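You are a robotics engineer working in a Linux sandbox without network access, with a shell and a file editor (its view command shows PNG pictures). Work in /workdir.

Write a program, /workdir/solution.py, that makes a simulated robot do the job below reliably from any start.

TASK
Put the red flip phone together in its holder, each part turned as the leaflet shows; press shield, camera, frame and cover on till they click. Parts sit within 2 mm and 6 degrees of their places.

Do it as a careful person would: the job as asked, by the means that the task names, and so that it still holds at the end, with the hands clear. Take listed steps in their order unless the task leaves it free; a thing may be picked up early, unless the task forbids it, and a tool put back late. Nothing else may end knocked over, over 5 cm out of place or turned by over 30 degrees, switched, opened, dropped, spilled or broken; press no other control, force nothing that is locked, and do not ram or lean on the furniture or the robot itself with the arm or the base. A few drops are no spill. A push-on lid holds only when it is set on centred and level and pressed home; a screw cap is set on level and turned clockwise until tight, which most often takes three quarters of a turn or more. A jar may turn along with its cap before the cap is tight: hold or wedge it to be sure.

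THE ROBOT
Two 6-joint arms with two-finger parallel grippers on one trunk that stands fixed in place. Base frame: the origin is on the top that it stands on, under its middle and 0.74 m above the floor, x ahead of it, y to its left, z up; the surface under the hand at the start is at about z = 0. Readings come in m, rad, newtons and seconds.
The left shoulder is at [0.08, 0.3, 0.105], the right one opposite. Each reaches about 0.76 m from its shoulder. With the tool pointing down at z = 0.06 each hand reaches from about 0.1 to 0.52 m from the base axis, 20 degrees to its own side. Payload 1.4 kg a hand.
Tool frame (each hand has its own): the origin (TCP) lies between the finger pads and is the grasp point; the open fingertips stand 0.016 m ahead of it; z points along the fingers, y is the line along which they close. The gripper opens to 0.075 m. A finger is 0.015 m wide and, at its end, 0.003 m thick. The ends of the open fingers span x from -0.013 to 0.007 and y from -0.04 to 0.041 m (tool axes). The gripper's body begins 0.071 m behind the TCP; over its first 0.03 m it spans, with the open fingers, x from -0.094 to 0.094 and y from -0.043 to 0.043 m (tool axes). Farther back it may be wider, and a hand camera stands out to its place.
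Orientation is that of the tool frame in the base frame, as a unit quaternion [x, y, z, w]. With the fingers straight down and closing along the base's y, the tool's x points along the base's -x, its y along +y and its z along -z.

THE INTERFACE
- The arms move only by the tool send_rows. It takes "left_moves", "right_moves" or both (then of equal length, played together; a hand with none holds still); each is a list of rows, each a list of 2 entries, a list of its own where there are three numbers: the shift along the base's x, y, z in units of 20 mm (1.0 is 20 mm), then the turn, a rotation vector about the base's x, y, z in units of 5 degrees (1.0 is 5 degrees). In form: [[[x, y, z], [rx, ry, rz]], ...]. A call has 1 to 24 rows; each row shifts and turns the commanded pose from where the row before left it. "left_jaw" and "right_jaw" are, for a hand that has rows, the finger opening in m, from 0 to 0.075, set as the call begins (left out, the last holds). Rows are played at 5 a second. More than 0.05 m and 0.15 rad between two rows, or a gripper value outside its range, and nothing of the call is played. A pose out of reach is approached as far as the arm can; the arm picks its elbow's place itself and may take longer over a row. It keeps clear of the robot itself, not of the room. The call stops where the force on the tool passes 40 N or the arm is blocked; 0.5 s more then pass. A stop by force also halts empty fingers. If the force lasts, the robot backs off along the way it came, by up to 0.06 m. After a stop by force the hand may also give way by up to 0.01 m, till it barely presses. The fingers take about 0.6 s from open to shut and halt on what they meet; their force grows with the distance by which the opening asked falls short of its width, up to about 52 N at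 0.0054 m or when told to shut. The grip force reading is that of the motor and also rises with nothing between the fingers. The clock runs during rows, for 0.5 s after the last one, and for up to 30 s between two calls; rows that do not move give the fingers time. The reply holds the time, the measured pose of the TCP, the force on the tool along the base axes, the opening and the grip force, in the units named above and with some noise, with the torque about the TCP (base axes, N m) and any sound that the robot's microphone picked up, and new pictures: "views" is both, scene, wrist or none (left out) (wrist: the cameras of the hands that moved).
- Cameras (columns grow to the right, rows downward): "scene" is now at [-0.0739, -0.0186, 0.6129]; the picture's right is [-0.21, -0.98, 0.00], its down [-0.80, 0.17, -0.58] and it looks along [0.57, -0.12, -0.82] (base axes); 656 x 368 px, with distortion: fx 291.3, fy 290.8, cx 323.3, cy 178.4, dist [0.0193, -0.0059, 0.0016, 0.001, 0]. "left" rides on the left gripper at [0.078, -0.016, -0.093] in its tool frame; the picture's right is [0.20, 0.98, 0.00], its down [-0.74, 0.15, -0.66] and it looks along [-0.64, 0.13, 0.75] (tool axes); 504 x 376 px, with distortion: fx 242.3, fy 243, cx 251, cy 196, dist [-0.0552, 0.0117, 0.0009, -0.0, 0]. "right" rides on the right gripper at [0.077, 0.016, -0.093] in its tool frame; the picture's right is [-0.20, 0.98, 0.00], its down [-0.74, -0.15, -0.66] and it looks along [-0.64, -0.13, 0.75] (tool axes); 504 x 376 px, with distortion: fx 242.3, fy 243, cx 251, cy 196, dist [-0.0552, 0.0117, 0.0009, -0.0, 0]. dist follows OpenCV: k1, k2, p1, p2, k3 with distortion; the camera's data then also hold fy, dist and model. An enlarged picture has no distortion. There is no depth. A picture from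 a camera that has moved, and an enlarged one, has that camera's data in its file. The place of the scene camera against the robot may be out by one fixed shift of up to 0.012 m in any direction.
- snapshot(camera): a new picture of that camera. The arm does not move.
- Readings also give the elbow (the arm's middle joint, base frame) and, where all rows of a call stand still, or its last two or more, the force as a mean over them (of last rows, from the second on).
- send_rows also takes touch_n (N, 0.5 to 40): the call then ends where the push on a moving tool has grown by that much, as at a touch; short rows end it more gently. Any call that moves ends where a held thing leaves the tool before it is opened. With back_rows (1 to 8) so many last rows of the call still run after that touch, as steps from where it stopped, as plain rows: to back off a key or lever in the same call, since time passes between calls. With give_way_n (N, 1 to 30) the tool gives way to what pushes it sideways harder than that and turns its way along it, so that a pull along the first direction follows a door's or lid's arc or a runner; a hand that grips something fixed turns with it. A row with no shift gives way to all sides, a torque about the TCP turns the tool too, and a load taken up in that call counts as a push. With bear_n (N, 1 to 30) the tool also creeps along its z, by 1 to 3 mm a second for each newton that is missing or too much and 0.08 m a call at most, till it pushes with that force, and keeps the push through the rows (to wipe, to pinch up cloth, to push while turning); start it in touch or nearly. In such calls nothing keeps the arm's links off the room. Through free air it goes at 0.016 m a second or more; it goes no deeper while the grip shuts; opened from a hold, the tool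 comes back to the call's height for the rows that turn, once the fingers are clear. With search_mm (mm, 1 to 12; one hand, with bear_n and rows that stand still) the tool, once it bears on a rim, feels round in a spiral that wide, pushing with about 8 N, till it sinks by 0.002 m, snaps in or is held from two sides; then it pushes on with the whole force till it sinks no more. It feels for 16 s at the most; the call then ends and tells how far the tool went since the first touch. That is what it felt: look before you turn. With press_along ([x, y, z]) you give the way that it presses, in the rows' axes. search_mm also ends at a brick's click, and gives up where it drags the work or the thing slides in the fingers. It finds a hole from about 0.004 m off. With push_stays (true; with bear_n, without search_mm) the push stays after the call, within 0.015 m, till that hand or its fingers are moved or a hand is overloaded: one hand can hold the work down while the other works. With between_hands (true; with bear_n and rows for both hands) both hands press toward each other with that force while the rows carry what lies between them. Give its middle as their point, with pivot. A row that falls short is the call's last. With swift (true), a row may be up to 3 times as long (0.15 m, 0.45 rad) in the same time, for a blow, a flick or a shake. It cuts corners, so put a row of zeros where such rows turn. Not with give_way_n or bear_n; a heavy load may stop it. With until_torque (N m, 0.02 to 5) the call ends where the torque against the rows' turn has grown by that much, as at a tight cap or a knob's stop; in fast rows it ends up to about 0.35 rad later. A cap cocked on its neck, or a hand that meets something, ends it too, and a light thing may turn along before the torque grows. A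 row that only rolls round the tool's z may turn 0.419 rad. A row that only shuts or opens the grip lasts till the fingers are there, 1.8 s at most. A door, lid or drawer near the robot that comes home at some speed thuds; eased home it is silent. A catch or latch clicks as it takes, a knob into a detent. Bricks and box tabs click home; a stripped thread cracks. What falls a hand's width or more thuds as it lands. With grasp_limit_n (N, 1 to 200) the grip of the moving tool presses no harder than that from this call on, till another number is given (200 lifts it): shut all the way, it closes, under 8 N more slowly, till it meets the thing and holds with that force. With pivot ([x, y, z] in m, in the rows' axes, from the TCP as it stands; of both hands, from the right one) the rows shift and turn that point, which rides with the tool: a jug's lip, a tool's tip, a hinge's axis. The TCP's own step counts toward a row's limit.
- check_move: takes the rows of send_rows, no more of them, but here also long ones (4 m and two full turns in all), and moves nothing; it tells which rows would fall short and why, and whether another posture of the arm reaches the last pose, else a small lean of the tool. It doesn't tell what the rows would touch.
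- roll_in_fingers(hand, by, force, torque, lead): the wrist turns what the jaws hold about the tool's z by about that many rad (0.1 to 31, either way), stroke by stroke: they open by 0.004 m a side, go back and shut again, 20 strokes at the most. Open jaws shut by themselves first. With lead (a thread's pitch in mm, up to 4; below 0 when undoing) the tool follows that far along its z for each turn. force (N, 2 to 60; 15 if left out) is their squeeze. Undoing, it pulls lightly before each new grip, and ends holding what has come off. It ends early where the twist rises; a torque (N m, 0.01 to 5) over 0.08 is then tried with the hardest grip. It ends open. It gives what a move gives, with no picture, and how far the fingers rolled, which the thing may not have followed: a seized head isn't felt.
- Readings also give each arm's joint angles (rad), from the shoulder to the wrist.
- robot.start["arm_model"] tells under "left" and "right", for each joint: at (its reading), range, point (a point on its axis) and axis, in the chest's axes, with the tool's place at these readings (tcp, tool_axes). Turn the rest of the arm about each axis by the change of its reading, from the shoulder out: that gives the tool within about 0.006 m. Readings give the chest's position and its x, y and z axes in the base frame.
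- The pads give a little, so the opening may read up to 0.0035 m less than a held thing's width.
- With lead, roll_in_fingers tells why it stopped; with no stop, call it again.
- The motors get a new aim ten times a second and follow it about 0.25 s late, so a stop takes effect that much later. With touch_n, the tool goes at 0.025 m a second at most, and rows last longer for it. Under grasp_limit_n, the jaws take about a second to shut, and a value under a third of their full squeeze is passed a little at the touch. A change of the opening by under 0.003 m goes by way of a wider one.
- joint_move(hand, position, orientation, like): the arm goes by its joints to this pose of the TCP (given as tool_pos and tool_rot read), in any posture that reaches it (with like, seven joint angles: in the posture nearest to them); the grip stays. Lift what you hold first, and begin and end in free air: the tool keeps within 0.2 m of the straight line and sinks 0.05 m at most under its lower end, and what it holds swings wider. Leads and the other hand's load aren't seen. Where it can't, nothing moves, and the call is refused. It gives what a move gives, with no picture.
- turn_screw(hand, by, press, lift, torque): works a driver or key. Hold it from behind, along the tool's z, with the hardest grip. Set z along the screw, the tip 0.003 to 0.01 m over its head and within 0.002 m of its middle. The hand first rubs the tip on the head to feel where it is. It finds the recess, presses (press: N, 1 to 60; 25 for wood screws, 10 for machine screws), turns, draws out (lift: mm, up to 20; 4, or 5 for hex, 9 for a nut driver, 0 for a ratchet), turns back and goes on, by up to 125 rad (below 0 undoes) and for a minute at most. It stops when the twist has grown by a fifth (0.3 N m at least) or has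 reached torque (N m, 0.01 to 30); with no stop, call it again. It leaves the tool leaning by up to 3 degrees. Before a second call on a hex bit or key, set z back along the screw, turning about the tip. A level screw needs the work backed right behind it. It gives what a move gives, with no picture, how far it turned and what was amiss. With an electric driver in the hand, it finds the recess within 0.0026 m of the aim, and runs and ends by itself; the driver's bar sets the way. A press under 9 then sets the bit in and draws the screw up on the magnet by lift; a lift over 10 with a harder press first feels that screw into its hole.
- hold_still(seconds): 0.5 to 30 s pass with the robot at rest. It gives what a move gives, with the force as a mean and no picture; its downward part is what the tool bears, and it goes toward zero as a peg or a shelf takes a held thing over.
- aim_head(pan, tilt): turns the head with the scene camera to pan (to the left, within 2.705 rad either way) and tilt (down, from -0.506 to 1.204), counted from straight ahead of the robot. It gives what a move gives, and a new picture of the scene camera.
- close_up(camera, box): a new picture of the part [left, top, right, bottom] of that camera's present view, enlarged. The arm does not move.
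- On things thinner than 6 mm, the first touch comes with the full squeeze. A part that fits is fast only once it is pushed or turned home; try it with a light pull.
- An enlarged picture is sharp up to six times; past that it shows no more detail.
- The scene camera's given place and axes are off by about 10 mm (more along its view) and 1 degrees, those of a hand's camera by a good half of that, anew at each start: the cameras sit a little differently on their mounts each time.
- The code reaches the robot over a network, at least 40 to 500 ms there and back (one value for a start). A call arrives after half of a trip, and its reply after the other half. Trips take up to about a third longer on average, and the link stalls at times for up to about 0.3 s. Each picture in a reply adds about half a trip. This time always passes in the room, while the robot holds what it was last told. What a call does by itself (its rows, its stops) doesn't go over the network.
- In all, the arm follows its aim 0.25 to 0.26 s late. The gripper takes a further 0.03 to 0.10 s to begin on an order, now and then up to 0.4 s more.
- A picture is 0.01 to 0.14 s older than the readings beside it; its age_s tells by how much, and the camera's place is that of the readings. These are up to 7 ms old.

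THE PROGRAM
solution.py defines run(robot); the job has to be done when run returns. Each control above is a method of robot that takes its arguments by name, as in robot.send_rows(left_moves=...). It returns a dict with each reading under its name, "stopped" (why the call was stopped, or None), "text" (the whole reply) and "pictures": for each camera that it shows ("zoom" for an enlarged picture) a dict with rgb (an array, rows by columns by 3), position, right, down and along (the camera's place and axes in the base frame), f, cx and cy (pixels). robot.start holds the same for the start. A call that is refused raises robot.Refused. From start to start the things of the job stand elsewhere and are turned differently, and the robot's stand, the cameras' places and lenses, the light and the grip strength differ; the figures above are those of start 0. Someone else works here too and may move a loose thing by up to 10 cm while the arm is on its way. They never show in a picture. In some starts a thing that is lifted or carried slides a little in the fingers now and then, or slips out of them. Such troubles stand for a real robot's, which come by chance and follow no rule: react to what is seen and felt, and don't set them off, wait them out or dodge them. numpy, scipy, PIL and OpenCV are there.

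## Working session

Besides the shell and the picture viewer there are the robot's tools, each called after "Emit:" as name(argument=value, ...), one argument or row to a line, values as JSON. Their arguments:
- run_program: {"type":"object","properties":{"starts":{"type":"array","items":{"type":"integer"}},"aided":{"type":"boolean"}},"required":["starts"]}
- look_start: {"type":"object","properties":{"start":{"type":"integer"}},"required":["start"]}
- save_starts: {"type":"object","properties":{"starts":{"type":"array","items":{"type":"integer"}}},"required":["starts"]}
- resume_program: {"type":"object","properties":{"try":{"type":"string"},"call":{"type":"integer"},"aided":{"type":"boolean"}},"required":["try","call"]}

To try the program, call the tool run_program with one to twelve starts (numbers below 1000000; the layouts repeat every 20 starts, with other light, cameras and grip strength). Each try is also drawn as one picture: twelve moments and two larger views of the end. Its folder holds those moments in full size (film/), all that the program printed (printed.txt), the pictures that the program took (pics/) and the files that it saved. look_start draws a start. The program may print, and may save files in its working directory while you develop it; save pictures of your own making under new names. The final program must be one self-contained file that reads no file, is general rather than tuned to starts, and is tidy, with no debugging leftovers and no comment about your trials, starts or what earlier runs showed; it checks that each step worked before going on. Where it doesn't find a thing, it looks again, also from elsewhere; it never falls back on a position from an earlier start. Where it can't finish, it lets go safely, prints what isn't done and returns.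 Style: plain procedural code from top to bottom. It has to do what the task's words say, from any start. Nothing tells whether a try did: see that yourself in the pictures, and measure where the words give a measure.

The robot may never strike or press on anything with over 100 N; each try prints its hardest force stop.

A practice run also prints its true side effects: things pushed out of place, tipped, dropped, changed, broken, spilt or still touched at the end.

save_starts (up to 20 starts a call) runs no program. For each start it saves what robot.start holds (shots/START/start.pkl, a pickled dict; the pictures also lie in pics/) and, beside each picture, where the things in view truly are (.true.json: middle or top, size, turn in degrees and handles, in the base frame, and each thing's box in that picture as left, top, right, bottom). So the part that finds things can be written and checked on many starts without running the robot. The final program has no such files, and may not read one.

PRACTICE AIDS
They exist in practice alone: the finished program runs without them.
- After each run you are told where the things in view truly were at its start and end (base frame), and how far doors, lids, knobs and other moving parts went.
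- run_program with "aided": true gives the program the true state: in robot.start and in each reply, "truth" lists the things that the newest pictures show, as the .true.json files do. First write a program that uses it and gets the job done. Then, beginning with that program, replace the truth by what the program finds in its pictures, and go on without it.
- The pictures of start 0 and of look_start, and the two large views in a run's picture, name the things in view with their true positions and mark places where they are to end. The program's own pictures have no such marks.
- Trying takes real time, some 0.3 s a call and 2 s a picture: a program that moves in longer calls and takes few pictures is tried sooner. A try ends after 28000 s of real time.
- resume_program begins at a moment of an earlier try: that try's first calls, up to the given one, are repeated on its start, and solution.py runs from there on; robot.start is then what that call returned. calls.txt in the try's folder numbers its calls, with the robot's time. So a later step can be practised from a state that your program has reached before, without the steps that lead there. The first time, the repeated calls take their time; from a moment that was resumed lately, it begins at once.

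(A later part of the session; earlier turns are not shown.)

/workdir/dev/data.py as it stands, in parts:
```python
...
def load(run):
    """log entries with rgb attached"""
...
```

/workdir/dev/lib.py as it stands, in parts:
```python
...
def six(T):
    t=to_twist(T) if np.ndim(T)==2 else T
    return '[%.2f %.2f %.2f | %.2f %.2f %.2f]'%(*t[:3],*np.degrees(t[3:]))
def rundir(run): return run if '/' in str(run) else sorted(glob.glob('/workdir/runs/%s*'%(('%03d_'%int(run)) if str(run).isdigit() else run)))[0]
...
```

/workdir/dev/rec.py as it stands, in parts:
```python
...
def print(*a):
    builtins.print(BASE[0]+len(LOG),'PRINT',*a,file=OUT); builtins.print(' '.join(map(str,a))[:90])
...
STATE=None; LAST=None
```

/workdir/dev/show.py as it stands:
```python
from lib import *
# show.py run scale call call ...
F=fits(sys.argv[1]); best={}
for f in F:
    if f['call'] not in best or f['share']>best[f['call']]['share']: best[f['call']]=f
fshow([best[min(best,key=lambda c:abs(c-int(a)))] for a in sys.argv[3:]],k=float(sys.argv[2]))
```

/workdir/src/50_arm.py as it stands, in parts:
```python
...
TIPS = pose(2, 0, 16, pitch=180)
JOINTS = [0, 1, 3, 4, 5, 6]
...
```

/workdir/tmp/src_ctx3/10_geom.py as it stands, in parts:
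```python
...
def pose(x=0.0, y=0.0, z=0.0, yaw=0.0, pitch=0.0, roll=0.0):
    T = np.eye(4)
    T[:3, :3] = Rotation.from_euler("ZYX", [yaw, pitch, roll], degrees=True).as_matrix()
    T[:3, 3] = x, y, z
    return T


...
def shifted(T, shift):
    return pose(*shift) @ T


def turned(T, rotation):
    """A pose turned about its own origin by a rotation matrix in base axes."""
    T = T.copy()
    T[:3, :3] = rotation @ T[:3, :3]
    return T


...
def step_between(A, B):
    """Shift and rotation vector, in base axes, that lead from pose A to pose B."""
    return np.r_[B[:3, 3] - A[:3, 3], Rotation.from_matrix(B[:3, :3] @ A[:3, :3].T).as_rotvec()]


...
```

Emit:
run_program(
  starts=[13,9,2,15],
)

```text
start 13: the program ran to its end; ended at 1450 s after 1013 calls; force stops 0; side effects: none; picture: runs/020_start13/film.png
truly, at the start (base frame, m): flip phone housing middle [0.288, -0.138, 0.007], turned -70.0 degrees; key mat middle [0.305, 0.186, 0.015], turned -84.0 degrees; circuit board middle [0.296, 0.266, 0.015], turned -84.0 degrees; sim card middle [0.425, -0.191, 0.013], turned -90.0 degrees; ringer middle [0.426, -0.241, 0.015], turned -90.0 degrees; flat battery middle [0.426, -0.3, 0.016], turned -90.0 degrees; shield can middle [0.424, -0.098, 0.014], turned -90.0 degrees; camera module middle [0.425, -0.146, 0.016], turned -90.0 degrees; middle frame middle [0.214, 0.041, 0.005], turned -162.0 degrees; battery cover middle [0.287, 0.349, 0.015], turned -84.0 degrees; narrow parts rest middle [0.425, -0.202, 0.007], turned -90.0 degrees; wide parts rest middle [0.296, 0.266, 0.007], turned -84.0 degrees; case hood middle [0.41, 0.565, 0.04], turned -90.0 degrees; leaflet middle [0.622, 0.016, 0.133], turned -89.0 degrees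; board rest middle [0.46, 0.675, 0.007], turned -90.0 degrees; contact plate middle [0.35, 0.685, 0.007], turned -90.0 degrees
truly, at the end (base frame, m): flip phone housing middle [0.373, 0.03, 0.017], turned -90.0 degrees; circuit board middle [0.37, 0.029, 0.024], turned -90.0 degrees; camera module middle [0.41, 0.017, 0.026], turned -91.0 degrees; middle frame middle [0.37, 0.03, 0.026], turned -89.0 degrees; battery cover middle [0.37, 0.03, 0.03], turned -89.0 degrees; wide parts rest middle [0.296, 0.266, 0.007], turned -84.0 degrees; narrow parts rest middle [0.425, -0.202, 0.007], turned -90.0 degrees; case hood middle [0.41, 0.565, 0.04], turned -90.0 degrees; usb board middle [0.46, 0.675, 0.02], turned -90.0 degrees; board rest middle [0.46, 0.675, 0.007], turned -90.0 degrees
[ WARN:0@32.154] global loadsave.cpp:1063 imwrite_ Unsupported depth image for selected encoder is fallbacked to CV_8U.
camera: the fingertips do not get onto the camera
frame: the fingertips do not get onto the frame
ringer: the fingertips do not get onto the ringer
ringer: the fingertips do not get onto the ringer
ringer: the fingertips do not get onto the ringer
ringer: the ringer is no longer where it was
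ringer: the ringer is no longer where it was
ringer: the fingertips do not get onto the ringer
all done

start 9: the program ran to its end; ended at 1458 s after 964 calls; force stops 0; side effects: none; picture: runs/020_start9/film.png
truly, at the start (base frame, m): flip phone housing middle [0.228, -0.077, 0.007], turned -72.0 degrees; key mat middle [0.368, 0.145, 0.015], turned -64.0 degrees; circuit board middle [0.332, 0.217, 0.015], turned -64.0 degrees; sim card middle [0.434, -0.24, 0.013], turned -100.0 degrees; ringer middle [0.425, -0.289, 0.015], turned -100.0 degrees; flat battery middle [0.414, -0.347, 0.016], turned -100.0 degrees; shield can middle [0.451, -0.148, 0.014], turned -100.0 degrees; camera module middle [0.442, -0.195, 0.016], turned -100.0 degrees; middle frame middle [0.249, -0.214, 0.005], turned -104.0 degrees; battery cover middle [0.295, 0.292, 0.015], turned -64.0 degrees; narrow parts rest middle [0.432, -0.25, 0.007], turned -100.0 degrees; wide parts rest middle [0.332, 0.217, 0.007], turned -64.0 degrees; case hood middle [0.41, 0.515, 0.04], turned -90.0 degrees; leaflet middle [0.617, -0.047, 0.133], turned -90.0 degrees; contact plate middle [0.35, 0.635, 0.007], turned -90.0 degrees
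truly, at the end (base frame, m): flip phone housing middle [0.373, -0.02, 0.017], turned -90.0 degrees; key mat middle [0.357, -0.021, 0.02], turned -90.0 degrees; circuit board middle [0.37, -0.021, 0.024], turned -90.0 degrees; ringer middle [0.405, -0.011, 0.028], turned -90.0 degrees; flat battery middle [0.35, -0.02, 0.027], turned -90.0 degrees; middle frame middle [0.37, -0.02, 0.026], turned -90.0 degrees; battery cover middle [0.388, 0.119, 0.009], turned -79.0 degrees; wide parts rest middle [0.332, 0.217, 0.007], turned -64.0 degrees; narrow parts rest middle [0.432, -0.25, 0.007], turned -100.0 degrees; leaflet middle [0.617, -0.047, 0.133], turned -90.0 degrees; case hood middle [0.41, 0.515, 0.04], turned -90.0 degrees
[ WARN:0@33.958] global loadsave.cpp:1063 imwrite_ Unsupported depth image for selected encoder is fallbacked to CV_8U.
housing: stopped in row 8 (right hand): the held thing left the tool; the commanded pose i
shield: the fingertips do not get onto the shield
cover: stopped in row 11 (left hand): the held thing left the tool; the commanded pose is 
cover: the fingers do not get round the cover
cover: the fingers do not get round the cover
cover: the fingers do not get round the cover
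cover: the fingers do not get round the cover
cover: the fingers do not get round the cover
cover: the fingers do not get round the cover
cover: the fingers do not get round the cover
cover: the fingers do not get round the cover
cover: the fingers do not get round the cover
cover: the fingers do not get round the cover
cover: the fingers do not get round the cover
cover: the fingers do not get round the cover
cover: the fingers do not get round the cover
cover: the fingers do not get round the cover
FAILED cover

start 2: the program ran to its end; ended at 166 s after 79 calls; force stops 0; side effects: fp shell is still touched; picture: runs/020_start2/film.png
truly, at the start (base frame, m): flip phone housing middle [0.188, -0.167, 0.007], turned 79.0 degrees; key mat middle [0.232, 0.091, 0.015], turned -118.0 degrees; circuit board middle [0.27, 0.161, 0.015], turned -118.0 degrees; sim card middle [0.365, -0.264, 0.013], turned -90.0 degrees; ringer middle [0.365, -0.314, 0.015], turned -90.0 degrees; flat battery middle [0.365, -0.373, 0.016], turned -90.0 degrees; shield can middle [0.365, -0.171, 0.014], turned -90.0 degrees; camera module middle [0.365, -0.219, 0.016], turned -90.0 degrees; middle frame middle [0.236, -0.424, 0.005], turned 66.0 degrees; battery cover middle [0.309, 0.235, 0.015], turned -118.0 degrees; narrow parts rest middle [0.365, -0.275, 0.007], turned -90.0 degrees; case hood middle [0.31, 0.465, 0.04], turned -90.0 degrees; wide parts rest middle [0.27, 0.161, 0.007], turned -118.0 degrees; usb board middle [0.36, 0.575, 0.02], turned -90.0 degrees; board rest middle [0.36, 0.575, 0.007], turned -90.0 degrees; leaflet middle [0.518, -0.004, 0.133], turned -88.0 degrees
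truly, at the end (base frame, m): flip phone housing middle [0.134, -0.397, 0.067], turned -74.0 degrees; key mat middle [0.232, 0.091, 0.015], turned -118.0 degrees; circuit board middle [0.27, 0.161, 0.015], turned -118.0 degrees; sim card middle [0.365, -0.264, 0.013], turned -90.0 degrees; ringer middle [0.365, -0.314, 0.015], turned -90.0 degrees; flat battery middle [0.365, -0.373, 0.016], turned -90.0 degrees; shield can middle [0.365, -0.171, 0.014], turned -90.0 degrees; camera module middle [0.365, -0.219, 0.016], turned -90.0 degrees; middle frame middle [0.238, -0.425, 0.005], turned 66.0 degrees; battery cover middle [0.309, 0.235, 0.015], turned -118.0 degrees; case hood middle [0.31, 0.465, 0.04], turned -90.0 degrees; wide parts rest middle [0.27, 0.161, 0.007], turned -118.0 degrees; usb board middle [0.36, 0.575, 0.02], turned -90.0 degrees; board rest middle [0.36, 0.575, 0.007], turned -90.0 degrees; narrow parts rest middle [0.365, -0.275, 0.007], turned -90.0 degrees; leaflet middle [0.529, 0.71, 0.133], turned -90.0 degrees
[ WARN:0@36.396] global loadsave.cpp:1063 imwrite_ Unsupported depth image for selected encoder is fallbacked to CV_8U.
housing: the arm fell short
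housing: the arm fell short
housing: the arm fell short
housing: the arm fell short
housing: the arm fell short
housing: the arm fell short
housing: the arm fell short
housing: the arm fell short
housing: the arm fell short
housing: the arm fell short
housing: the arm fell short
housing: the arm fell short
housing: the arm fell short
housing: the arm fell short
housing: the arm fell short
FAILED housing

start 15: the program ran to its end; ended at 332 s after 226 calls; force stops 0; side effects: fp shell is still touched; fp board is still touched; picture: runs/020_start15/film.png
truly, at the start (base frame, m): flip phone housing middle [0.297, -0.131, 0.007], turned 100.0 degrees; key mat middle [0.365, 0.23, 0.015], turned -101.0 degrees; circuit board middle [0.381, 0.309, 0.015], turned -101.0 degrees; sim card middle [0.466, -0.099, 0.013], turned -89.0 degrees; ringer middle [0.466, -0.149, 0.015], turned -89.0 degrees; flat battery middle [0.466, -0.208, 0.016], turned -89.0 degrees; shield can middle [0.465, -0.006, 0.014], turned -89.0 degrees; camera module middle [0.465, -0.054, 0.016], turned -89.0 degrees; middle frame middle [0.188, 0.012, 0.005], turned -60.0 degrees; battery cover middle [0.397, 0.391, 0.015], turned -101.0 degrees; wide parts rest middle [0.381, 0.309, 0.007], turned -101.0 degrees; narrow parts rest middle [0.466, -0.11, 0.007], turned -89.0 degrees; leaflet middle [0.616, 0.143, 0.133], turned -88.0 degrees; case hood middle [0.41, 0.615, 0.04], turned -90.0 degrees; usb board middle [0.46, 0.725, 0.02], turned -90.0 degrees
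truly, at the end (base frame, m): flip phone housing middle [0.373, 0.08, 0.017], turned -89.0 degrees; key mat middle [0.356, 0.08, 0.021], turned -89.0 degrees; circuit board middle [0.37, 0.081, 0.024], turned -89.0 degrees; shield can middle [0.465, -0.015, 0.012], turned -90.0 degrees; middle frame middle [0.188, 0.012, 0.005], turned -60.0 degrees; battery cover middle [0.397, 0.391, 0.015], turned -101.0 degrees; wide parts rest middle [0.381, 0.309, 0.007], turned -101.0 degrees; narrow parts rest middle [0.466, -0.11, 0.007], turned -90.0 degrees; leaflet middle [0.616, 0.143, 0.133], turned -88.0 degrees; case hood middle [0.41, 0.615, 0.04], turned -90.0 degrees; usb board middle [0.46, 0.725, 0.02], turned -90.0 degrees; board rest middle [0.46, 0.725, 0.007], turned -90.0 degrees
[ WARN:0@32.602] global loadsave.cpp:1063 imwrite_ Unsupported depth image for selected encoder is fallbacked to CV_8U.
shield: the fingers have not shut on the shield
shield: the shield is no longer where it was
FAILED shield
```

```bash
cd /workdir
grep -v " held \| pick " runs/020_start13/out.txt | cut -c1-110 | awk 'NR<=150'
```

```text
17 rest 0.78 [315.00 270.00 0.00 | 0.00 0.00 6.00]
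17 rest 0.77 [445.50 -208.50 0.00 | 0.00 0.00 0.00]
17 holder 0.79 [389.70 29.50 0.00 | 0.00 0.00 0.00]
24 rest 0.78 [315.00 270.00 0.00 | 0.00 0.00 6.00]
24 rest 0.77 [445.50 -208.50 0.00 | 0.00 0.00 0.00]
24 lead 0.70 [297.56 -142.41 6.00 | 0.00 0.00 18.00]
26 alone 0.80 [291.89 -129.44 1.81 | 0.79 -2.35 20.54]
26 grasp right 0.00 [-3.00 0.00 3.50 | 0.00 -4.00 0.00]
35 shut 51.70 [3.10 -0.56 -4.04 | 0.22 3.73 -0.26] Fz1 s0.91
40 set 2.00 [10.77 -13.30 43.99 | 1.54 -1.74 -0.57] 13.86 Fz-3 s0.76
43 set 2.00 [3.62 0.38 12.39 | -1.37 0.58 -0.70] 3.94 Fz-1 s0.77
46 set 2.00 [-0.86 -1.00 7.37 | -0.96 1.69 -0.63] 1.60 Fz0 s0.82
49 set 2.00 [-0.17 -0.94 13.16 | -0.30 -0.47 -0.11] 1.04 Fz1 s0.89
52 set 2.00 [0.33 0.49 3.35 | 0.12 -0.35 0.01] 0.50 Fz0 s0.88
55 set 2.00 [-0.17 -0.00 1.34 | -0.17 0.31 -0.17] 0.25 Fz-1 s0.87
64 result 0.88 [0.15 0.23 -0.01 | 0.02 0.17 -0.20] 0.42
64 == done housing wall 160 cpu 20 sim 93.2
68 on rest 0.97 [309.05 188.06 12.47 | 0.96 0.88 6.13] 1.00
68 grasp left 0.00 [-4.00 0.00 0.80 | 0.00 -4.00 0.00]
73 shut 41.20 [3.31 0.31 -1.68 | -0.32 4.23 0.01] Fz-0 s0.92
78 set 7.43 [13.62 -2.24 37.77 | -0.32 0.12 0.20] 13.70 Fz-2 s0.80
81 set 7.39 [-2.06 3.25 12.28 | 0.90 0.70 0.01] 3.26 Fz0 s0.75
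84 set 7.39 [0.49 -0.29 14.15 | -0.27 -0.07 -0.01] 0.49 Fz2 s0.76
87 set 7.52 [0.91 -0.20 6.89 | 0.16 0.04 -0.18] 0.98 Fz2 s0.78
90 set 7.55 [0.18 -0.64 6.66 | 0.06 0.15 -0.06] 0.67 Fz1 s0.76
93 set 7.54 [-0.61 -0.05 7.80 | 0.04 -0.07 0.12] 0.66 Fz2 s0.78
96 set 7.49 [0.44 0.45 7.96 | -0.10 -0.15 0.21] 0.56 Fz2 s0.76
99 set 7.55 [-0.14 0.17 5.96 | 0.03 0.14 0.03] 0.18 Fz1 s0.79
107 result 0.98 [0.06 0.28 0.13 | -0.31 -0.21 0.07] 0.32
107 == done key mat wall 241 cpu 25 sim 146.1
109 on rest 0.93 [300.36 267.40 12.41 | 0.97 0.27 6.14] 0.87
109 grasp left 0.00 [-4.00 0.00 -1.30 | 0.00 -4.00 0.00]
114 shut 45.40 [5.50 0.08 0.42 | -0.35 4.37 0.32] Fz0 s0.79
119 set 2.57 [0.46 -2.66 35.18 | -0.95 1.23 -0.22] 2.86 Fz-2 s0.72
122 set 2.81 [-2.10 4.58 12.16 | 1.09 -0.05 -0.40] 4.93 Fz0 s0.69
125 set 2.80 [-0.90 -0.07 12.42 | 1.18 0.32 -0.01] 0.90 Fz1 s0.75
128 set 3.06 [0.11 -1.03 5.73 | -0.57 -0.29 0.07] 1.09 Fz2 s0.72
131 set 2.51 [-0.83 0.56 2.95 | -0.33 0.13 0.25] 0.93 Fz9 s0.73
134 set 2.80 [0.50 0.56 3.21 | -0.63 -0.24 -0.05] 0.61 Fz7 s0.72
137 set 2.97 [0.75 -0.53 3.33 | 0.79 0.02 0.32] 0.88 Fz6 s0.73
140 set 2.88 [0.48 0.26 3.20 | -0.80 0.13 -0.11] 0.53 Fz7 s0.71
148 result 0.75 [-0.16 -0.31 -0.03 | -1.40 0.15 0.01] 0.32
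148 == done board wall 317 cpu 28 sim 195.7
152 on rest 0.98 [429.76 -94.13 13.87 | -1.57 0.23 1.48] 0.93
152 grasp right 0.00 [-4.50 0.00 0.40 | 0.00 -8.00 0.00]
161 shut 22.30 [3.87 -0.77 -0.95 | -0.28 8.05 0.31] Fz2 s0.80
166 set 1.40 [-0.65 -0.64 33.12 | -1.10 0.14 1.11] 0.88 Fz1 s0.77
169 set 1.40 [-1.15 -3.28 8.63 | -0.01 1.21 -0.46] 3.36 Fz1 s0.80
172 set 1.40 [-0.55 0.54 12.03 | 0.47 0.30 -0.20] 0.59 Fz2 s0.77
175 set 1.40 [-0.51 0.01 1.21 | 0.06 -0.80 0.34] 0.58 Fz2 s0.75
178 set 1.40 [-0.76 0.23 1.70 | 0.57 -0.69 0.38] 0.84 Fz1 s0.74
181 set 1.40 [0.33 0.19 2.27 | 0.51 0.51 -0.36] 0.40 Fz2 s0.71
184 set 1.40 [-0.35 -0.19 0.90 | 0.29 -0.33 0.62] 0.47 Fz4 s0.69
192 result 0.81 [0.07 0.39 1.10 | 0.22 1.68 3.60] 1.01
193 touch 0.00 [6.04 -4.86 -13.76 | -3.88 -11.70 -2.05] Fz0 s0.82
195 touch 1.00 [-1.49 0.80 -4.34 | -1.03 -0.47 0.73] Fz1 s0.68
197 touch 2.00 [0.18 0.01 -1.89 | -0.29 -0.29 0.48] Fz1 s0.69
199 touch 3.00 [0.31 -0.48 -0.27 | -0.19 -0.15 -0.02] Fz2 s0.69
202    ! send_rows ['heard: snap']
202 nudge 0.00 [-0.89 -5.06 0.00 | 0.00 0.00 0.00] Fz4 s0.69
203 slid 0.00 [1.23 -1.44 0.13 | 0.59 -0.47 -0.04] Fz4 s0.69
210 result 0.51 [0.27 -0.07 -0.41 | -0.58 2.84 2.85] 0.86
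210 == done shield wall 423 cpu 36 sim 280.4
213 on rest 1.00 [430.39 -143.10 14.38 | -1.56 0.11 1.58] 1.00
213 grasp right 0.00 [-3.50 0.00 1.50 | 0.00 -8.00 0.00]
220 shut 10.10 [2.14 -0.01 -1.85 | -0.12 8.17 0.06] Fz-1 s0.90
225 set 2.00 [0.02 1.11 31.24 | -0.80 -0.25 -0.01] 1.11 Fz-1 s0.71
228 set 2.00 [-0.09 -2.86 10.11 | -1.44 0.51 -1.24] 2.99 Fz2 s0.71
231 set 2.00 [-0.99 -0.07 11.08 | -0.64 0.52 -0.04] 0.99 Fz2 s0.71
234 set 2.00 [1.09 -0.13 3.20 | -0.45 -0.34 -0.07] 1.10 Fz2 s0.71
237 set 2.00 [-2.13 -1.73 1.10 | -0.54 0.29 -0.23] 2.15 Fz1 s0.71
240 set 2.00 [1.04 0.70 1.31 | 0.12 -0.25 -0.02] 1.04 Fz2 s0.71
243 set 2.00 [-0.79 0.82 1.34 | -0.05 -0.12 -0.08] 0.83 Fz-0 s0.71
246 set 2.00 [-1.14 -2.41 1.32 | -0.33 0.28 -0.77] 2.48 Fz5 s0.72
249 set 2.00 [1.54 2.22 -0.04 | 0.33 -0.12 -0.08] 2.22 Fz1 s0.72
252 set 2.00 [0.88 0.90 1.32 | -0.26 -0.27 0.14] 0.91 Fz3 s0.70
255 set 2.00 [-1.12 -1.73 1.27 | 0.15 0.25 0.12] 1.74 Fz4 s0.71
258 set 2.00 [0.83 0.91 1.23 | 0.24 -0.22 -0.01] 0.91 Fz3 s0.71
261 set 2.00 [0.21 1.23 2.75 | 0.28 -0.32 5.01] 1.73 Fz0 s0.70
264 set 2.20 [-0.50 -0.61 1.85 | -0.12 -0.14 2.77] 0.88 Fz6 s0.68
267 set 2.00 [-1.93 -0.70 1.28 | -0.05 0.23 -6.18] 2.55 Fz7 s0.68
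270 set 2.07 [1.23 0.47 8.56 | 0.86 0.35 -1.76] 1.40 Fz1 s0.71
273 set 2.07 [0.08 -0.61 1.88 | -0.58 0.13 -0.24] 0.63 Fz1 s0.71
281 result 0.85 [-2.87 0.57 1.55 | -2.50 5.89 -0.47] 2.93
282 touch 0.00 [4.06 -4.39 -10.01 | -4.06 -11.59 -1.59] Fz1 s0.85
284 touch 1.00 [-0.66 0.48 -7.17 | -2.28 0.76 0.05] Fz2 s0.76
286 touch 2.00 [0.61 0.88 1.78 | -0.09 0.02 0.23] Fz3 s0.77
288 touch 3.00 [0.70 0.26 -1.38 | 0.07 -0.00 0.08] Fz1 s0.77
290 touch 4.00 [-0.09 0.28 -1.02 | -0.00 -0.05 0.24] Fz2 s0.77
293 nudge 0.00 [8.87 -6.57 0.00 | 0.00 0.00 0.00] Fz6 s0.77
294 slid 0.00 [9.66 -4.87 2.13 | 0.12 -0.58 0.02] Fz-0 s0.77
301 result 0.62 [-2.31 -0.22 0.16 | -2.68 2.04 -1.06] 2.41
302 touch 0.00 [2.13 -4.55 -13.80 | -4.38 -11.32 -2.18] Fz1 s0.62
304 touch 1.00 [2.22 0.85 -0.97 | -0.68 -0.52 0.85] Fz1 s0.72
306 touch 2.00 [0.09 -0.31 -2.59 | -0.60 -0.14 0.44] Fz1 s0.68
308 touch 3.00 [-1.23 0.08 -1.68 | -0.45 0.14 0.30] Fz3 s0.69
310 touch 4.00 [1.28 0.84 0.87 | 0.19 0.04 0.06] Fz2 s0.71
312 touch 5.00 [-0.14 -0.77 -1.44 | -0.22 0.13 -0.16] Fz1 s0.73
313    ! send_rows ['heard: snap']
314 PRINT camera: the fingertips do not get onto the camera
321 result 0.95 [-0.47 -0.27 0.23 | -1.60 1.42 -2.19] 0.68
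321 == done camera wall 652 cpu 48 sim 427.6
323 on rest 1.00 [431.12 -189.61 13.33 | -1.38 -0.11 1.67] 1.00
323 grasp right 0.00 [-4.00 0.00 -1.30 | 0.00 -4.00 0.00]
330 shut 14.70 [3.81 -0.82 1.09 | -0.28 4.00 0.13] Fz0 s0.95
335 set 3.97 [2.49 -1.34 35.84 | -0.57 -0.58 0.54] 2.57 Fz-3 s0.73
338 set 3.85 [0.37 -3.11 12.75 | -1.12 0.09 -0.36] 3.19 Fz-0 s0.71
341 set 3.83 [-0.08 1.46 13.71 | -0.33 -0.21 -0.02] 1.46 Fz2 s0.72
344 set 4.06 [-0.58 -1.98 3.24 | -0.25 -0.29 -0.23] 2.03 Fz3 s0.73
347 set 3.76 [0.39 1.69 3.75 | 0.27 -0.34 0.06] 1.70 Fz2 s0.72
350 set 3.80 [0.06 -0.87 2.99 | 0.28 0.23 -0.01] 0.87 Fz0 s0.74
353 set 3.90 [-1.01 -0.47 2.97 | -0.32 -0.51 0.07] 1.02 Fz8 s0.73
356 set 4.10 [-0.01 -0.01 3.03 | -0.07 -0.41 -0.34] 0.08 Fz1 s0.73
364 result 1.00 [0.19 -1.30 1.03 | -6.93 1.03 -0.76] 1.53
365 touch 0.00 [5.37 -4.47 -18.46 | 0.29 -16.12 -1.35] Fz0 s1.00
367 touch 1.00 [0.71 0.44 -3.74 | -1.34 -0.16 0.23] Fz2 s0.82
369 touch 2.00 [-0.52 0.21 -2.95 | -0.37 0.12 0.08] Fz2 s0.84
371 touch 3.00 [-0.38 0.54 0.37 | -0.10 0.25 0.21] Fz2 s0.84
374 nudge 0.00 [-2.49 7.30 0.00 | 0.00 0.00 0.00] Fz5 s0.84
375 slid 0.00 [-0.67 1.22 -0.29 | -1.10 -0.47 0.57] Fz4 s0.84
382 result 1.00 [0.20 0.14 0.14 | -0.51 0.88 0.21] 0.23
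382 == done sim wall 794 cpu 55 sim 508.1
391 rest 0.83 [315.16 271.51 0.00 | 0.00 0.00 6.00]
391 rest 0.91 [445.50 -208.50 0.00 | 0.00 0.00 0.00]
391 lead 0.83 [226.22 40.54 6.00 | 0.00 0.00 -73.50]
393 alone 0.21 [192.96 73.55 2.03 | 3.92 2.88 -72.85]
393 lead 0.42 [309.42 358.51 6.00 | 0.00 0.00 6.00]
402 rest 0.60 [313.82 269.86 0.00 | 0.00 0.00 6.00]
402 rest 0.61 [445.50 -208.50 0.00 | 0.00 0.00 0.00]
402 lead 0.83 [188.17 121.75 6.00 | 0.00 0.00 -73.50]
405 alone 0.75 [180.16 116.74 1.61 | 0.15 -0.05 -73.16]
405 grasp left 0.00 [2.00 0.00 2.00 | 0.00 -4.00 0.00]
412 shut 51.20 [-0.61 -0.63 -1.48 | -0.23 4.34 0.28] Fz0 s0.64
417 set 1.50 [-0.39 0.17 31.05 | -0.93 1.00 -0.22] 0.50 Fz0 s0.76
420 set 1.50 [0.49 1.13 12.65 | -0.10 0.38 -0.30] 1.41 Fz1 s0.71
423 set 1.50 [-0.25 0.38 0.47 | 0.88 -0.88 -0.08] 0.46 Fz3 s0.76
432 result 0.71 [0.35 0.49 0.78 | 0.58 -0.03 0.82] 1.25
433 touch 0.00 [28.78 7.81 -13.75 | -0.70 -15.61 1.14] Fz2 s0.71
436 touch 1.00 [3.18 -3.94 -16.10 | -3.14 -2.51 1.05] Fz1 s0.90
437    ! send_rows ['heard: snap']
438 touch 2.00 [0.72 -2.18 -5.05 | 0.85 -0.24 -0.08] Fz11 s0.57
440 touch 3.00 [-2.67 1.40 -3.57 | 0.66 0.92 0.51] Fz18 s0.57
442 touch 4.00 [-2.79 2.01 -3.11 | 0.56 1.22 -0.22] Fz23 s0.61
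444 touch 5.00 [-4.88 2.41 1.89 | 2.78 3.11 -1.14] Fz25 s0.69
446 PRINT frame: the fingertips do not get onto the frame
454 result 0.70 [-0.73 -0.13 -0.41 | 0.57 -0.27 0.64] 1.03
454 == done frame wall 931 cpu 78 sim 619.8
457 on rest 0.99 [432.51 -242.91 14.44 | -2.84 -0.24 1.28] 1.00
457 grasp right 0.00 [-2.50 0.00 0.80 | 0.00 -12.00 0.00]
464 shut 18.90 [2.32 0.12 -0.69 | 0.10 12.00 0.05] Fz-0 s0.98
```

```bash
cd /workdir && grep -v " held \| pick \| touch " runs/020_start13/out.txt | cut -c1-100 | awk '$1>464' | head -90
```

```text
469 set 4.10 [0.01 1.14 27.93 | -2.13 -0.14 0.64] 1.14 Fz-3 s0.72
472 set 4.10 [-2.01 -3.03 7.46 | -0.50 0.33 -0.59] 3.03 Fz1 s0.62
475 set 4.10 [1.54 0.09 12.26 | -0.98 0.33 -0.34] 1.54 Fz2 s0.69
478 set 4.10 [0.47 0.33 4.04 | -0.32 0.10 -0.34] 0.47 Fz-0 s0.71
481 set 4.10 [0.13 1.43 6.57 | -0.05 -0.35 -0.09] 1.43 Fz1 s0.70
484 set 4.10 [-0.88 -0.98 3.69 | -0.33 0.43 0.03] 0.98 Fz3 s0.68
487 set 4.10 [0.60 0.27 3.75 | -0.21 -0.04 0.09] 0.60 Fz6 s0.69
490 set 4.10 [0.07 -0.21 3.88 | -0.30 -0.13 -0.16] 0.21 Fz6 s0.70
498 result 0.87 [-4.91 0.02 2.72 | -0.13 16.49 -0.00] 4.91
511 nudge 0.00 [10.91 -0.20 0.00 | 0.00 0.00 0.00] Fz5 s0.66
512 slid 0.00 [12.32 3.46 0.35 | 0.58 -0.80 0.08] Fz-1 s0.66
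519 result 0.87 [-4.85 0.03 2.74 | -0.06 16.53 -0.00] 4.85
532 PRINT ringer: the fingertips do not get onto the ringer
539 result 0.87 [-4.86 0.02 2.70 | -0.03 16.41 -0.00] 4.86
549 nudge 0.00 [10.86 -0.26 0.00 | 0.00 0.00 0.00] Fz5 s0.67
550 slid 0.00 [12.53 2.33 1.65 | 0.48 -0.82 -0.04] Fz-1 s0.67
557 result 0.86 [-4.77 0.02 2.68 | -0.04 16.43 -0.00] 4.77
568 nudge 0.00 [10.77 -0.30 0.00 | 0.00 0.00 0.00] Fz5 s0.67
569 slid 0.00 [14.06 4.20 0.26 | 0.70 -0.93 0.10] Fz-2 s0.67
576 result 0.87 [-4.64 0.09 2.51 | 0.12 16.23 -0.00] 4.64
587 nudge 0.00 [10.64 -1.22 0.00 | 0.00 0.00 0.00] Fz5 s0.65
588 slid 0.00 [12.42 1.83 2.35 | 0.46 -0.80 0.07] Fz-1 s0.65
595 result 0.87 [-4.69 0.09 2.60 | 0.05 16.29 -0.00] 4.69
605 nudge 0.00 [10.69 -1.13 0.00 | 0.00 0.00 0.00] Fz8 s0.63
606 slid 0.00 [13.89 0.80 0.24 | 0.34 -0.69 0.16] Fz-2 s0.63
613 result 0.50 [-2.26 -0.32 -0.65 | 0.01 14.59 0.00] 2.26
626 PRINT ringer: the fingertips do not get onto the ringer
633 result 0.87 [-4.51 0.11 2.38 | 0.17 16.01 -0.00] 4.51
641 nudge 0.00 [10.51 -1.45 0.00 | 0.00 0.00 0.00] Fz4 s0.64
642 slid 0.00 [14.55 0.93 1.85 | 0.48 -0.92 -0.05] Fz-2 s0.64
649 result 0.46 [-1.73 -0.58 -1.43 | -0.18 14.35 0.00] 1.73
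662 PRINT ringer: the fingertips do not get onto the ringer
669 result 0.39 [0.93 0.57 0.28 | 0.05 13.05 0.01] 0.93
672 on rest 0.22 [375.19 26.16 35.24 | -10.47 16.76 -7.07] 0.26
672 alone 0.86 [407.17 41.30 28.41 | 0.80 15.28 1.55]
672 grasp left 0.00 [-2.50 0.00 0.80 | 0.00 -4.00 0.00]
674 PRINT ringer: the ringer is no longer where it was
682 result 0.86 [-4.54 0.17 2.60 | 0.05 15.95 0.00] 4.54
690 nudge 0.00 [10.54 -2.16 0.00 | 0.00 0.00 0.00] Fz7 s0.69
691 slid 0.00 [11.60 -4.33 -1.19 | -0.51 -0.36 0.39] Fz-1 s0.69
698 result 0.86 [-4.26 0.01 2.61 | 0.10 15.70 0.00] 4.26
708 nudge 0.00 [10.26 -0.13 0.00 | 0.00 0.00 0.00] Fz9 s0.67
709 slid 0.00 [6.51 -0.86 -1.33 | -0.29 0.68 0.42] Fz3 s0.67
716 result 0.86 [-4.24 -0.05 2.66 | 0.10 15.71 0.00] 4.24
728 nudge 0.00 [10.24 0.59 0.00 | 0.00 0.00 0.00] Fz10 s0.68
729 slid 0.00 [8.11 -0.90 -1.81 | -0.40 0.34 0.41] Fz2 s0.68
736 result 0.86 [-4.11 -0.17 2.56 | 0.13 15.63 -0.00] 4.11
744 nudge 0.00 [10.11 2.26 0.00 | 0.00 0.00 0.00] Fz6 s0.67
745 slid 0.00 [10.93 0.27 0.02 | -0.56 -0.47 0.73] Fz-2 s0.67
752 result 0.86 [-4.16 -0.23 2.67 | 0.07 15.67 0.00] 4.16
762 nudge 0.00 [10.16 3.02 0.00 | 0.00 0.00 0.00] Fz8 s0.68
763 slid 0.00 [6.44 0.01 -1.42 | -0.76 0.58 0.48] Fz1 s0.68
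770 result 0.86 [-4.01 -0.08 2.55 | 0.16 15.53 0.00] 4.01
780 nudge 0.00 [10.01 1.10 0.00 | 0.00 0.00 0.00] Fz9 s0.67
781 slid 0.00 [6.24 0.03 -1.02 | -0.28 0.57 0.31] Fz3 s0.67
788 result 0.86 [-3.99 -0.20 2.57 | 0.15 15.54 0.00] 3.99
797 nudge 0.00 [9.99 2.58 0.00 | 0.00 0.00 0.00] Fz9 s0.68
798 slid 0.00 [8.64 1.07 -1.22 | -0.55 0.57 0.62] Fz-0 s0.68
801 on rest 0.23 [414.20 43.03 17.87 | 9.98 14.89 7.67] 0.47
801 alone 0.86 [407.62 40.37 28.91 | -0.04 14.30 0.25]
801 grasp left 0.00 [-2.50 0.00 0.80 | 0.00 -6.00 0.00]
803 PRINT ringer: the ringer is no longer where it was
811 result 0.86 [-3.59 0.23 2.48 | 0.06 15.03 0.00] 3.59
824 PRINT ringer: the fingertips do not get onto the ringer
831 result 0.86 [-3.57 0.26 2.45 | 0.12 15.05 0.00] 3.57
840 nudge 0.00 [9.57 -3.32 0.00 | 0.00 0.00 0.00] Fz5 s0.68
841 slid 0.00 [10.10 -5.86 -1.69 | -0.27 -0.34 0.31] Fz-2 s0.68
848 result 0.86 [-3.09 -0.58 2.35 | 0.01 14.63 -0.00] 3.09
857 nudge 0.00 [9.09 6.58 0.00 | 0.00 0.00 0.00] Fz6 s0.66
858 slid 0.00 [9.94 4.44 0.10 | -0.66 -0.13 0.61] Fz-1 s0.66
865 result 0.86 [-2.66 -0.55 2.33 | 0.16 14.35 0.00] 2.66
872 nudge 0.00 [8.66 6.55 0.00 | 0.00 0.00 0.00] Fz9 s0.66
873 slid 0.00 [7.47 4.11 -1.52 | -0.76 0.47 0.47] Fz-0 s0.66
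880 result 0.86 [-2.12 -0.14 2.26 | 0.15 13.95 0.00] 2.12
891 nudge 0.00 [8.12 1.84 0.00 | 0.00 0.00 0.00] Fz8 s0.69
892 slid 0.00 [7.94 0.67 -0.51 | -0.55 0.22 0.62] Fz-2 s0.69
899 result 0.86 [-1.79 -0.20 2.23 | -0.14 13.69 0.00] 1.79
906 nudge 0.00 [7.79 2.62 0.00 | 0.00 0.00 0.00] Fz3 s0.68
907 slid 0.00 [10.16 0.44 1.32 | -0.67 -0.57 0.72] Fz-0 s0.68
914 result 0.86 [-1.83 -0.21 2.28 | 0.20 13.71 0.00] 1.83
923 nudge 0.00 [7.83 2.70 0.00 | 0.00 0.00 0.00] Fz6 s0.71
924 slid 0.00 [8.04 -0.10 -0.29 | -0.44 -0.13 0.75] Fz-1 s0.71
931 result 0.87 [0.28 -0.22 0.13 | 0.12 0.91 -0.00] 0.28
931 == done ringer wall 1791 cpu 115 sim 1339.8
935 on rest 0.86 [431.72 -302.40 13.22 | -2.61 0.67 1.88] 0.96
935 grasp right 0.00 [-4.00 0.00 2.20 | 0.00 -4.00 0.00]
940 shut 33.20 [4.21 0.31 -2.17 | -0.03 3.81 0.50] Fz2 s0.95
945 set 6.00 [-0.44 3.09 29.86 | -2.60 -0.27 0.87] 3.50 Fz-2 s0.75
948 set 6.00 [-0.80 -5.86 9.27 | -1.06 0.12 -0.76] 6.20 Fz1 s0.70
951 set 6.00 [1.52 -1.02 16.28 | -0.29 0.44 -0.54] 1.68 Fz1 s0.73
```

```bash
cd /workdir && cat > dev/cmd.py <<'E'
from lib import *
import re
def series(run):
    """per 'set' note: commanded tip pos, read tip pos, seen offset"""
    run=rundir(run); L=pickle.load(open(run+'/log.pkl','rb')); C={}; out={}
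    for i,d in enumerate(L,1):
        for a in ('left','right'):
            if a+'_tool_pos' not in d: continue
            R=pose(*1000*np.array(d[a+'_tool_pos'])); R[:3,:3]=Rotation.from_quat(d[a+'_tool_rot']).as_matrix()
            if a not in C or d.get('stopped') or 'out of reach' in d['text']: C[a]=R.copy()
            else:
                for s,r in d['args'].get(a+'_moves',[]): C[a]=shifted(turned(C[a],Rotation.from_rotvec(np.radians(5*np.array(r))).as_matrix()),20*np.array(s))
            if a+'_moves' in d['args']: last=(a,C[a]@TIPS,R@TIPS,np.array(d[a+'_joint angles'])[JOINTS],d[a+'_ft_force'])
        if C: out[i]=last
    rows=[]
    for l in open(run+'/out.txt'):
        w=l.split()
        if len(w)>3 and w[1]=='set':
            v=[float(x) for x in re.findall(r'-?\d+\.\d+',l)]; rows.append((int(w[0]),np.array(v[1:7]),*out[int(w[0])]))
    return rows
if __name__=='__main__':
    lo,hi=map(int,sys.argv[2:4]); r0=None
    for n,off,a,C,R,q,F in series(sys.argv[1]):
        if lo<=n<=hi:
            b=np.degrees(np.arctan2(R[1,3]-(300 if a=='left' else -300),R[0,3]-60)); B=pose(yaw=b)[:3,:3]
            v=np.r_[C[:3,3]@B,(R-C)[:3,3]@B,(off[:3]-R[:3,3])@B]
            if r0 is None: r0=v
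            v=v-r0; print(n,'cmd %5.1f %5.1f %5.1f  read-cmd %5.1f %5.1f %5.1f  seen-read %5.1f %5.1f %5.1f'%tuple(v),'rot',np.round(np.degrees(step_between(C,R)[3:]@B),1),F)
E
cd dev; python3 cmd.py 020_start13 228 273; python3 cmd.py 020_start13 338 356; python3 cmd.py 020_start13 81 99;  python3 cmd.py 020_start13 122 140
```

```text
228 cmd   0.0   0.0   0.0  read-cmd   0.0   0.0   0.0  seen-read   0.0   0.0   0.0 rot [ 0.7  0.5 -0.5] [4.9, 3.9, 1.7]
231 cmd   1.1   1.0   2.9  read-cmd  -0.7  -0.5  -1.3  seen-read   0.9   2.1  -0.6 rot [ 0.7  1.  -0.3] [7.2, 6.6, 2.4]
234 cmd   1.6   0.5  -7.5  read-cmd   0.4   0.0   0.4  seen-read   0.7   0.6   0.2 rot [ 0.6  0.4 -0.1] [3.4, 2.6, 2.1]
237 cmd   0.6   0.7  -9.8  read-cmd  -2.4   0.1   0.4  seen-read   1.1   1.5   0.4 rot [ 0.4  0.9 -0.4] [2.8, 1.5, 0.7]
240 cmd   3.3   0.5  -9.8  read-cmd  -0.8   0.3   0.8  seen-read   0.8   1.0   0.2 rot [ 0.4  0.7 -0.4] [2.0, 2.1, 1.5]
243 cmd   2.5   0.6  -9.8  read-cmd  -1.2   0.2   0.6  seen-read   0.8   2.4   0.4 rot [ 0.3  0.7 -0.3] [-1.8, -0.5, -0.1]
246 cmd   2.9   0.4  -9.8  read-cmd  -3.7   0.0   0.3  seen-read   0.3   0.6   0.7 rot [ 0.4  1.  -0.5] [6.9, 5.0, 5.4]
249 cmd   4.4   0.7  -9.8  read-cmd  -0.8   0.2   0.4  seen-read   1.1   1.6  -0.8 rot [ 0.6  0.6 -0.6] [4.9, 5.9, 1.0]
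252 cmd   2.2   0.3  -9.2  read-cmd  -0.0   0.4   0.4  seen-read   1.1   1.3   0.1 rot [ 0.4  0.5 -0.4] [6.7, 6.1, 3.2]
255 cmd   1.9   1.0  -9.2  read-cmd  -2.4  -0.6   0.5  seen-read   0.5   1.2  -0.1 rot [ 0.6  0.9 -0.4] [6.1, 6.0, 4.2]
258 cmd   3.1   0.9  -9.2  read-cmd  -1.1  -0.2   0.1  seen-read   1.2   1.3   0.3 rot [ 0.6  0.5 -0.4] [7.2, 5.7, 3.4]
261 cmd   2.2   0.7  -9.2  read-cmd  -0.3   0.1   1.4  seen-read   1.2   1.9   0.5 rot [ 0.6  0.4 -0.4] [-0.1, 1.1, 0.4]
264 cmd   2.2   0.9 -11.2  read-cmd  -1.2  -0.3   1.6  seen-read   0.3   1.3   1.3 rot [0.4 0.7 0. ] [6.8, 5.5, 6.5]
267 cmd   2.3   0.5 -11.2  read-cmd  -2.8   0.4   1.4  seen-read   0.6   1.9   1.0 rot [ 0.5  1.  -0.1] [6.5, 5.0, 7.2]
270 cmd   4.8   0.7   0.5  read-cmd  -1.8  -0.5  -2.0  seen-read   0.2   1.3  -0.1 rot [ 0.6  0.8 -0.5] [7.8, 7.0, 1.3]
273 cmd   3.7   0.9  -7.2  read-cmd  -1.9  -0.6  -1.4  seen-read  -0.1   1.2   0.4 rot [ 0.6  1.  -0.7] [8.0, 6.4, 1.2]
338 cmd   0.0   0.0   0.0  read-cmd   0.0   0.0   0.0  seen-read   0.0   0.0   0.0 rot [ 0.5  0.5 -0.2] [-3.2, -4.6, -0.5]
341 cmd   0.8   0.7   0.1  read-cmd   0.8   0.5   0.9  seen-read   1.7   2.0  -0.0 rot [ 0.4  0.5 -0.1] [0.1, 0.9, 1.8]
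344 cmd   0.5   0.5 -10.9  read-cmd  -1.3   0.2   1.2  seen-read   1.1   0.8   0.2 rot [ 0.4  0.7 -0.3] [3.4, 4.3, 2.9]
347 cmd   1.5   0.8 -10.9  read-cmd   0.5   0.5   2.1  seen-read   1.7   1.7  -0.1 rot [ 0.5  0.3 -0.3] [0.4, 0.3, 1.5]
350 cmd   0.5   0.2 -10.9  read-cmd  -0.1   0.8   1.0  seen-read   1.2   0.7   0.2 rot [ 0.6  0.5 -0.3] [-2.5, -2.5, 0.0]
353 cmd   0.6   0.3 -10.9  read-cmd  -1.2   0.9   1.1  seen-read   1.7   1.5   0.0 rot [ 0.2  0.5 -0.2] [3.4, 1.3, 8.1]
356 cmd   2.0   0.7 -10.9  read-cmd  -1.2  -0.1   1.1  seen-read   1.4   1.6   0.2 rot [ 0.6  0.5 -0.4] [-3.6, -4.5, 1.1]
81 cmd   0.0   0.0   0.0  read-cmd   0.0   0.0   0.0  seen-read   0.0   0.0   0.0 rot [ 0.3  0.7 -1.4] [3.8, -2.8, 0.5]
84 cmd   3.7  -1.1   0.4  read-cmd   0.4   1.0   1.1  seen-read   0.2  -0.9   0.4 rot [ 0.4  0.4 -1.3] [1.5, -1.3, 1.5]
87 cmd   3.1  -0.9  -7.5  read-cmd   1.3   0.8   1.5  seen-read   0.1  -0.4   0.6 rot [ 0.4  0.4 -1.6] [-2.0, 1.8, 1.7]
90 cmd   2.4  -1.1  -7.5  read-cmd   1.5   0.8   1.4  seen-read   0.4  -1.1   0.5 rot [ 0.3  0.4 -1.5] [1.0, -0.7, 1.3]
93 cmd   1.8  -0.6  -7.5  read-cmd   0.6   0.1   2.5  seen-read   0.9  -1.0   0.5 rot [ 0.4  0.3 -1.4] [-0.1, -0.1, 2.4]
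96 cmd   2.9  -1.1  -7.5  read-cmd   0.7   1.2   2.5  seen-read   0.2  -0.5   0.7 rot [ 0.4  0.4 -1.1] [-0.1, -0.2, 2.0]
99 cmd   2.2  -0.8  -7.5  read-cmd   0.5   0.5   0.8  seen-read   0.8  -0.7   0.4 rot [ 0.4  0.5 -1.3] [1.5, -0.8, 1.3]
122 cmd   0.0   0.0   0.0  read-cmd   0.0   0.0   0.0  seen-read   0.0   0.0   0.0 rot [ 0.2  0.9 -1.5] [3.3, -3.5, 0.5]
125 cmd   3.0  -0.6   0.6  read-cmd  -1.2  -0.3  -0.2  seen-read   2.1  -1.8  -0.1 rot [ 0.3  1.  -1.5] [4.3, -3.5, 1.3]
128 cmd   3.3   0.0 -10.3  read-cmd   0.1  -1.0   2.8  seen-read   1.9  -1.8   1.1 rot [ 0.3  0.5 -1.1] [0.2, -0.5, 1.7]
131 cmd   2.5   0.8 -14.1  read-cmd  -1.2  -2.0   4.1  seen-read   2.3  -1.1   0.8 rot [ 0.   0.5 -1.3] [5.5, -2.2, 8.8]
134 cmd   3.9   0.1 -14.1  read-cmd  -0.6  -0.8   4.0  seen-read   1.2  -0.7   1.2 rot [-0.1  0.5 -1.2] [2.1, -0.4, 7.4]
137 cmd   3.6   0.1 -14.1  read-cmd   0.3  -0.9   4.2  seen-read   1.6  -1.1   1.1 rot [ 0.   0.3 -1.2] [0.7, -0.6, 5.9]
140 cmd   2.9   0.1 -14.1  read-cmd   0.3  -1.0   4.4  seen-read   1.5  -0.6   0.7 rot [-0.3  0.6 -1.2] [4.6, -3.2, 7.1]
```

```bash
cd /workdir/dev && cat > rd.py <<'E'
from lib import *
run=rundir(sys.argv[1]); L=pickle.load(open(run+'/log.pkl','rb')); base=int(sys.argv[4]) if len(sys.argv)>4 else 0
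R0=None
for i in range(int(sys.argv[2]),int(sys.argv[3])+1):
    d=L[i-1-base]
    for a in ('left','right'):
        if a+'_moves' in d['args']:
            R=pose(*1000*np.array(d[a+'_tool_pos'])); R[:3,:3]=Rotation.from_quat(d[a+'_tool_rot']).as_matrix(); R=R@TIPS
            if R0 is None: R0=R; print(six(R))
            m=np.array(d['args'][a+'_moves']); print(i,a[0],len(m),'cmd',np.round(m[:,0].sum(0)*20,1),d['args'].get(a+'_jaw',''),'read',six(step_between(R0,R)),d[a+'_ft_force'],d[a+'_grip_width'])
E
python3 rd.py 020_start13 488 494; python3 rd.py 020_start13 271 277; python3 rd.py 020_start13 354 359; grep " held " ../runs/020_start13/out.txt | awk '($1>220 && $1<275)||($1>464&&$1<492)' | cut -c1-80; python3 show.py 020_start13 1 489 490 495 498 272 281
```

```text
[398.67 51.44 36.92 | 3.33 -14.26 3.22]
488 r 11 cmd [-0.3 -0.2 -0. ]  read [0.00 0.00 0.00 | 0.00 0.00 0.00] [6.4, 5.6, 5.5] 0.0189
491 r 4 cmd [0.  0.  1.2] 0.026 read [1.03 0.50 0.51 | 0.33 -0.11 0.15] [4.2, 5.0, 2.9] 0.026
492 r 5 cmd [ 0.   0.  21.6]  read [1.35 3.53 21.83 | 0.79 -0.57 0.31] [-7.3, -7.4, -2.5] 0.026
493 r 12 cmd [ 7.1 -3.1 -2.7] 0.075 read [9.56 -1.74 20.96 | -7.77 -1.95 57.31] [-6.1, -7.2, -2.3] 0.075
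[405.57 28.56 29.70 | 2.41 -9.53 1.15]
271 r 11 cmd [-1.  -0.3 -7.7]  read [0.00 0.00 0.00 | 0.00 0.00 0.00] [8.0, 6.4, 1.2] 0.0101
274 r 4 cmd [0.  0.  1.2] 0.017 read [3.39 3.16 4.02 | 0.57 -1.03 0.14] [-1.4, -0.7, -0.9] 0.017
275 r 6 cmd [ 0.   0.  25.3]  read [3.32 2.40 29.13 | 0.69 -1.15 0.15] [-6.7, -7.7, -3.0] 0.017
276 r 12 cmd [ 2.5 -1.6 -2.8] 0.075 read [6.29 -1.06 26.41 | -5.19 -2.99 59.38] [-4.4, -5.3, -1.6] 0.075
[335.58 41.96 27.30 | 1.83 -4.24 2.29]
354 r 11 cmd [ 0.8  0.3 -0. ]  read [0.00 0.00 0.00 | 0.00 0.00 0.00] [-3.6, -4.5, 1.1] 0.0147
357 r 4 cmd [0.  0.  1.2] 0.021 read [0.70 1.23 -0.20 | 0.12 -0.34 0.11] [-2.6, -4.2, -0.6] 0.0206
358 r 6 cmd [ 0.   0.  31.9]  read [0.73 0.76 29.80 | 0.23 -0.46 0.23] [1.4, 2.3, -1.4] 0.0206
359 r 12 cmd [ 3.   0.5 -1.1] 0.075 read [6.30 0.96 31.20 | -2.27 -0.84 58.86] [-5.9, -8.8, -2.4] 0.0745
222 held 1.00 [-6.83 1.03 0.98 | 0.07 -7.94 -0.93] 10.10
224 held 1.00 [-6.57 0.92 0.72 | 0.11 -7.78 -0.41] 10.10
227 held 0.98 [-6.37 0.87 0.54 | 0.12 -7.66 -0.47] 10.10
230 held 0.98 [-6.33 0.81 0.47 | 0.14 -7.58 -0.17] 10.10
233 held 0.77 [-6.30 0.82 0.45 | 0.13 -7.52 -0.27] 10.10
236 held 1.00 [-6.30 0.81 0.45 | 0.13 -7.48 -0.20] 10.10
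239 held 0.73 [-6.25 0.81 0.41 | 0.13 -7.41 -0.35] 10.10
242 held 0.88 [-6.17 0.76 0.33 | 0.14 -7.37 -0.06] 10.10
245 held 1.00 [-6.25 0.74 0.41 | 0.16 -7.43 0.37] 10.10
248 held 0.77 [-6.21 0.75 0.36 | 0.15 -7.38 0.12] 10.10
251 held 0.73 [-6.18 0.74 0.33 | 0.14 -7.34 0.09] 10.10
254 held 0.89 [-6.21 0.73 0.36 | 0.14 -7.32 0.21] 10.10
257 held 0.73 [-6.19 0.71 0.34 | 0.15 -7.29 0.33] 10.10
260 held 0.77 [-6.03 1.22 0.26 | -0.11 -7.20 -4.64] 10.10
263 held 0.93 [-5.53 1.27 -0.18 | -0.22 -7.13 -7.03] 10.10
266 held 1.00 [-5.92 0.76 0.09 | 0.02 -7.26 -1.01] 10.10
269 held 0.95 [-5.77 0.60 -0.07 | 0.08 -7.26 0.38] 10.10
272 held 0.73 [-5.79 0.59 -0.07 | 0.07 -7.26 0.45] 10.10
466 held 0.54 [-7.66 0.40 0.39 | 0.25 -11.97 1.93] 18.90
468 held 0.53 [-7.71 0.41 0.52 | 0.40 -11.99 1.92] 18.90
471 held 0.50 [-7.81 0.43 0.62 | 0.55 -12.07 1.90] 18.90
474 held 0.50 [-7.86 0.46 0.65 | 0.68 -12.06 1.89] 18.90
477 held 0.50 [-7.89 0.48 0.68 | 0.83 -12.05 1.87] 18.90
480 held 0.51 [-7.88 0.49 0.66 | 0.98 -11.96 1.85] 18.90
483 held 0.53 [-7.90 0.50 0.71 | 1.13 -11.97 1.83] 18.90
486 held 0.53 [-7.91 0.48 0.71 | 1.28 -11.95 1.82] 18.90
489 held 0.50 [-7.88 0.48 0.68 | 1.42 -11.89 1.80] 18.90
```

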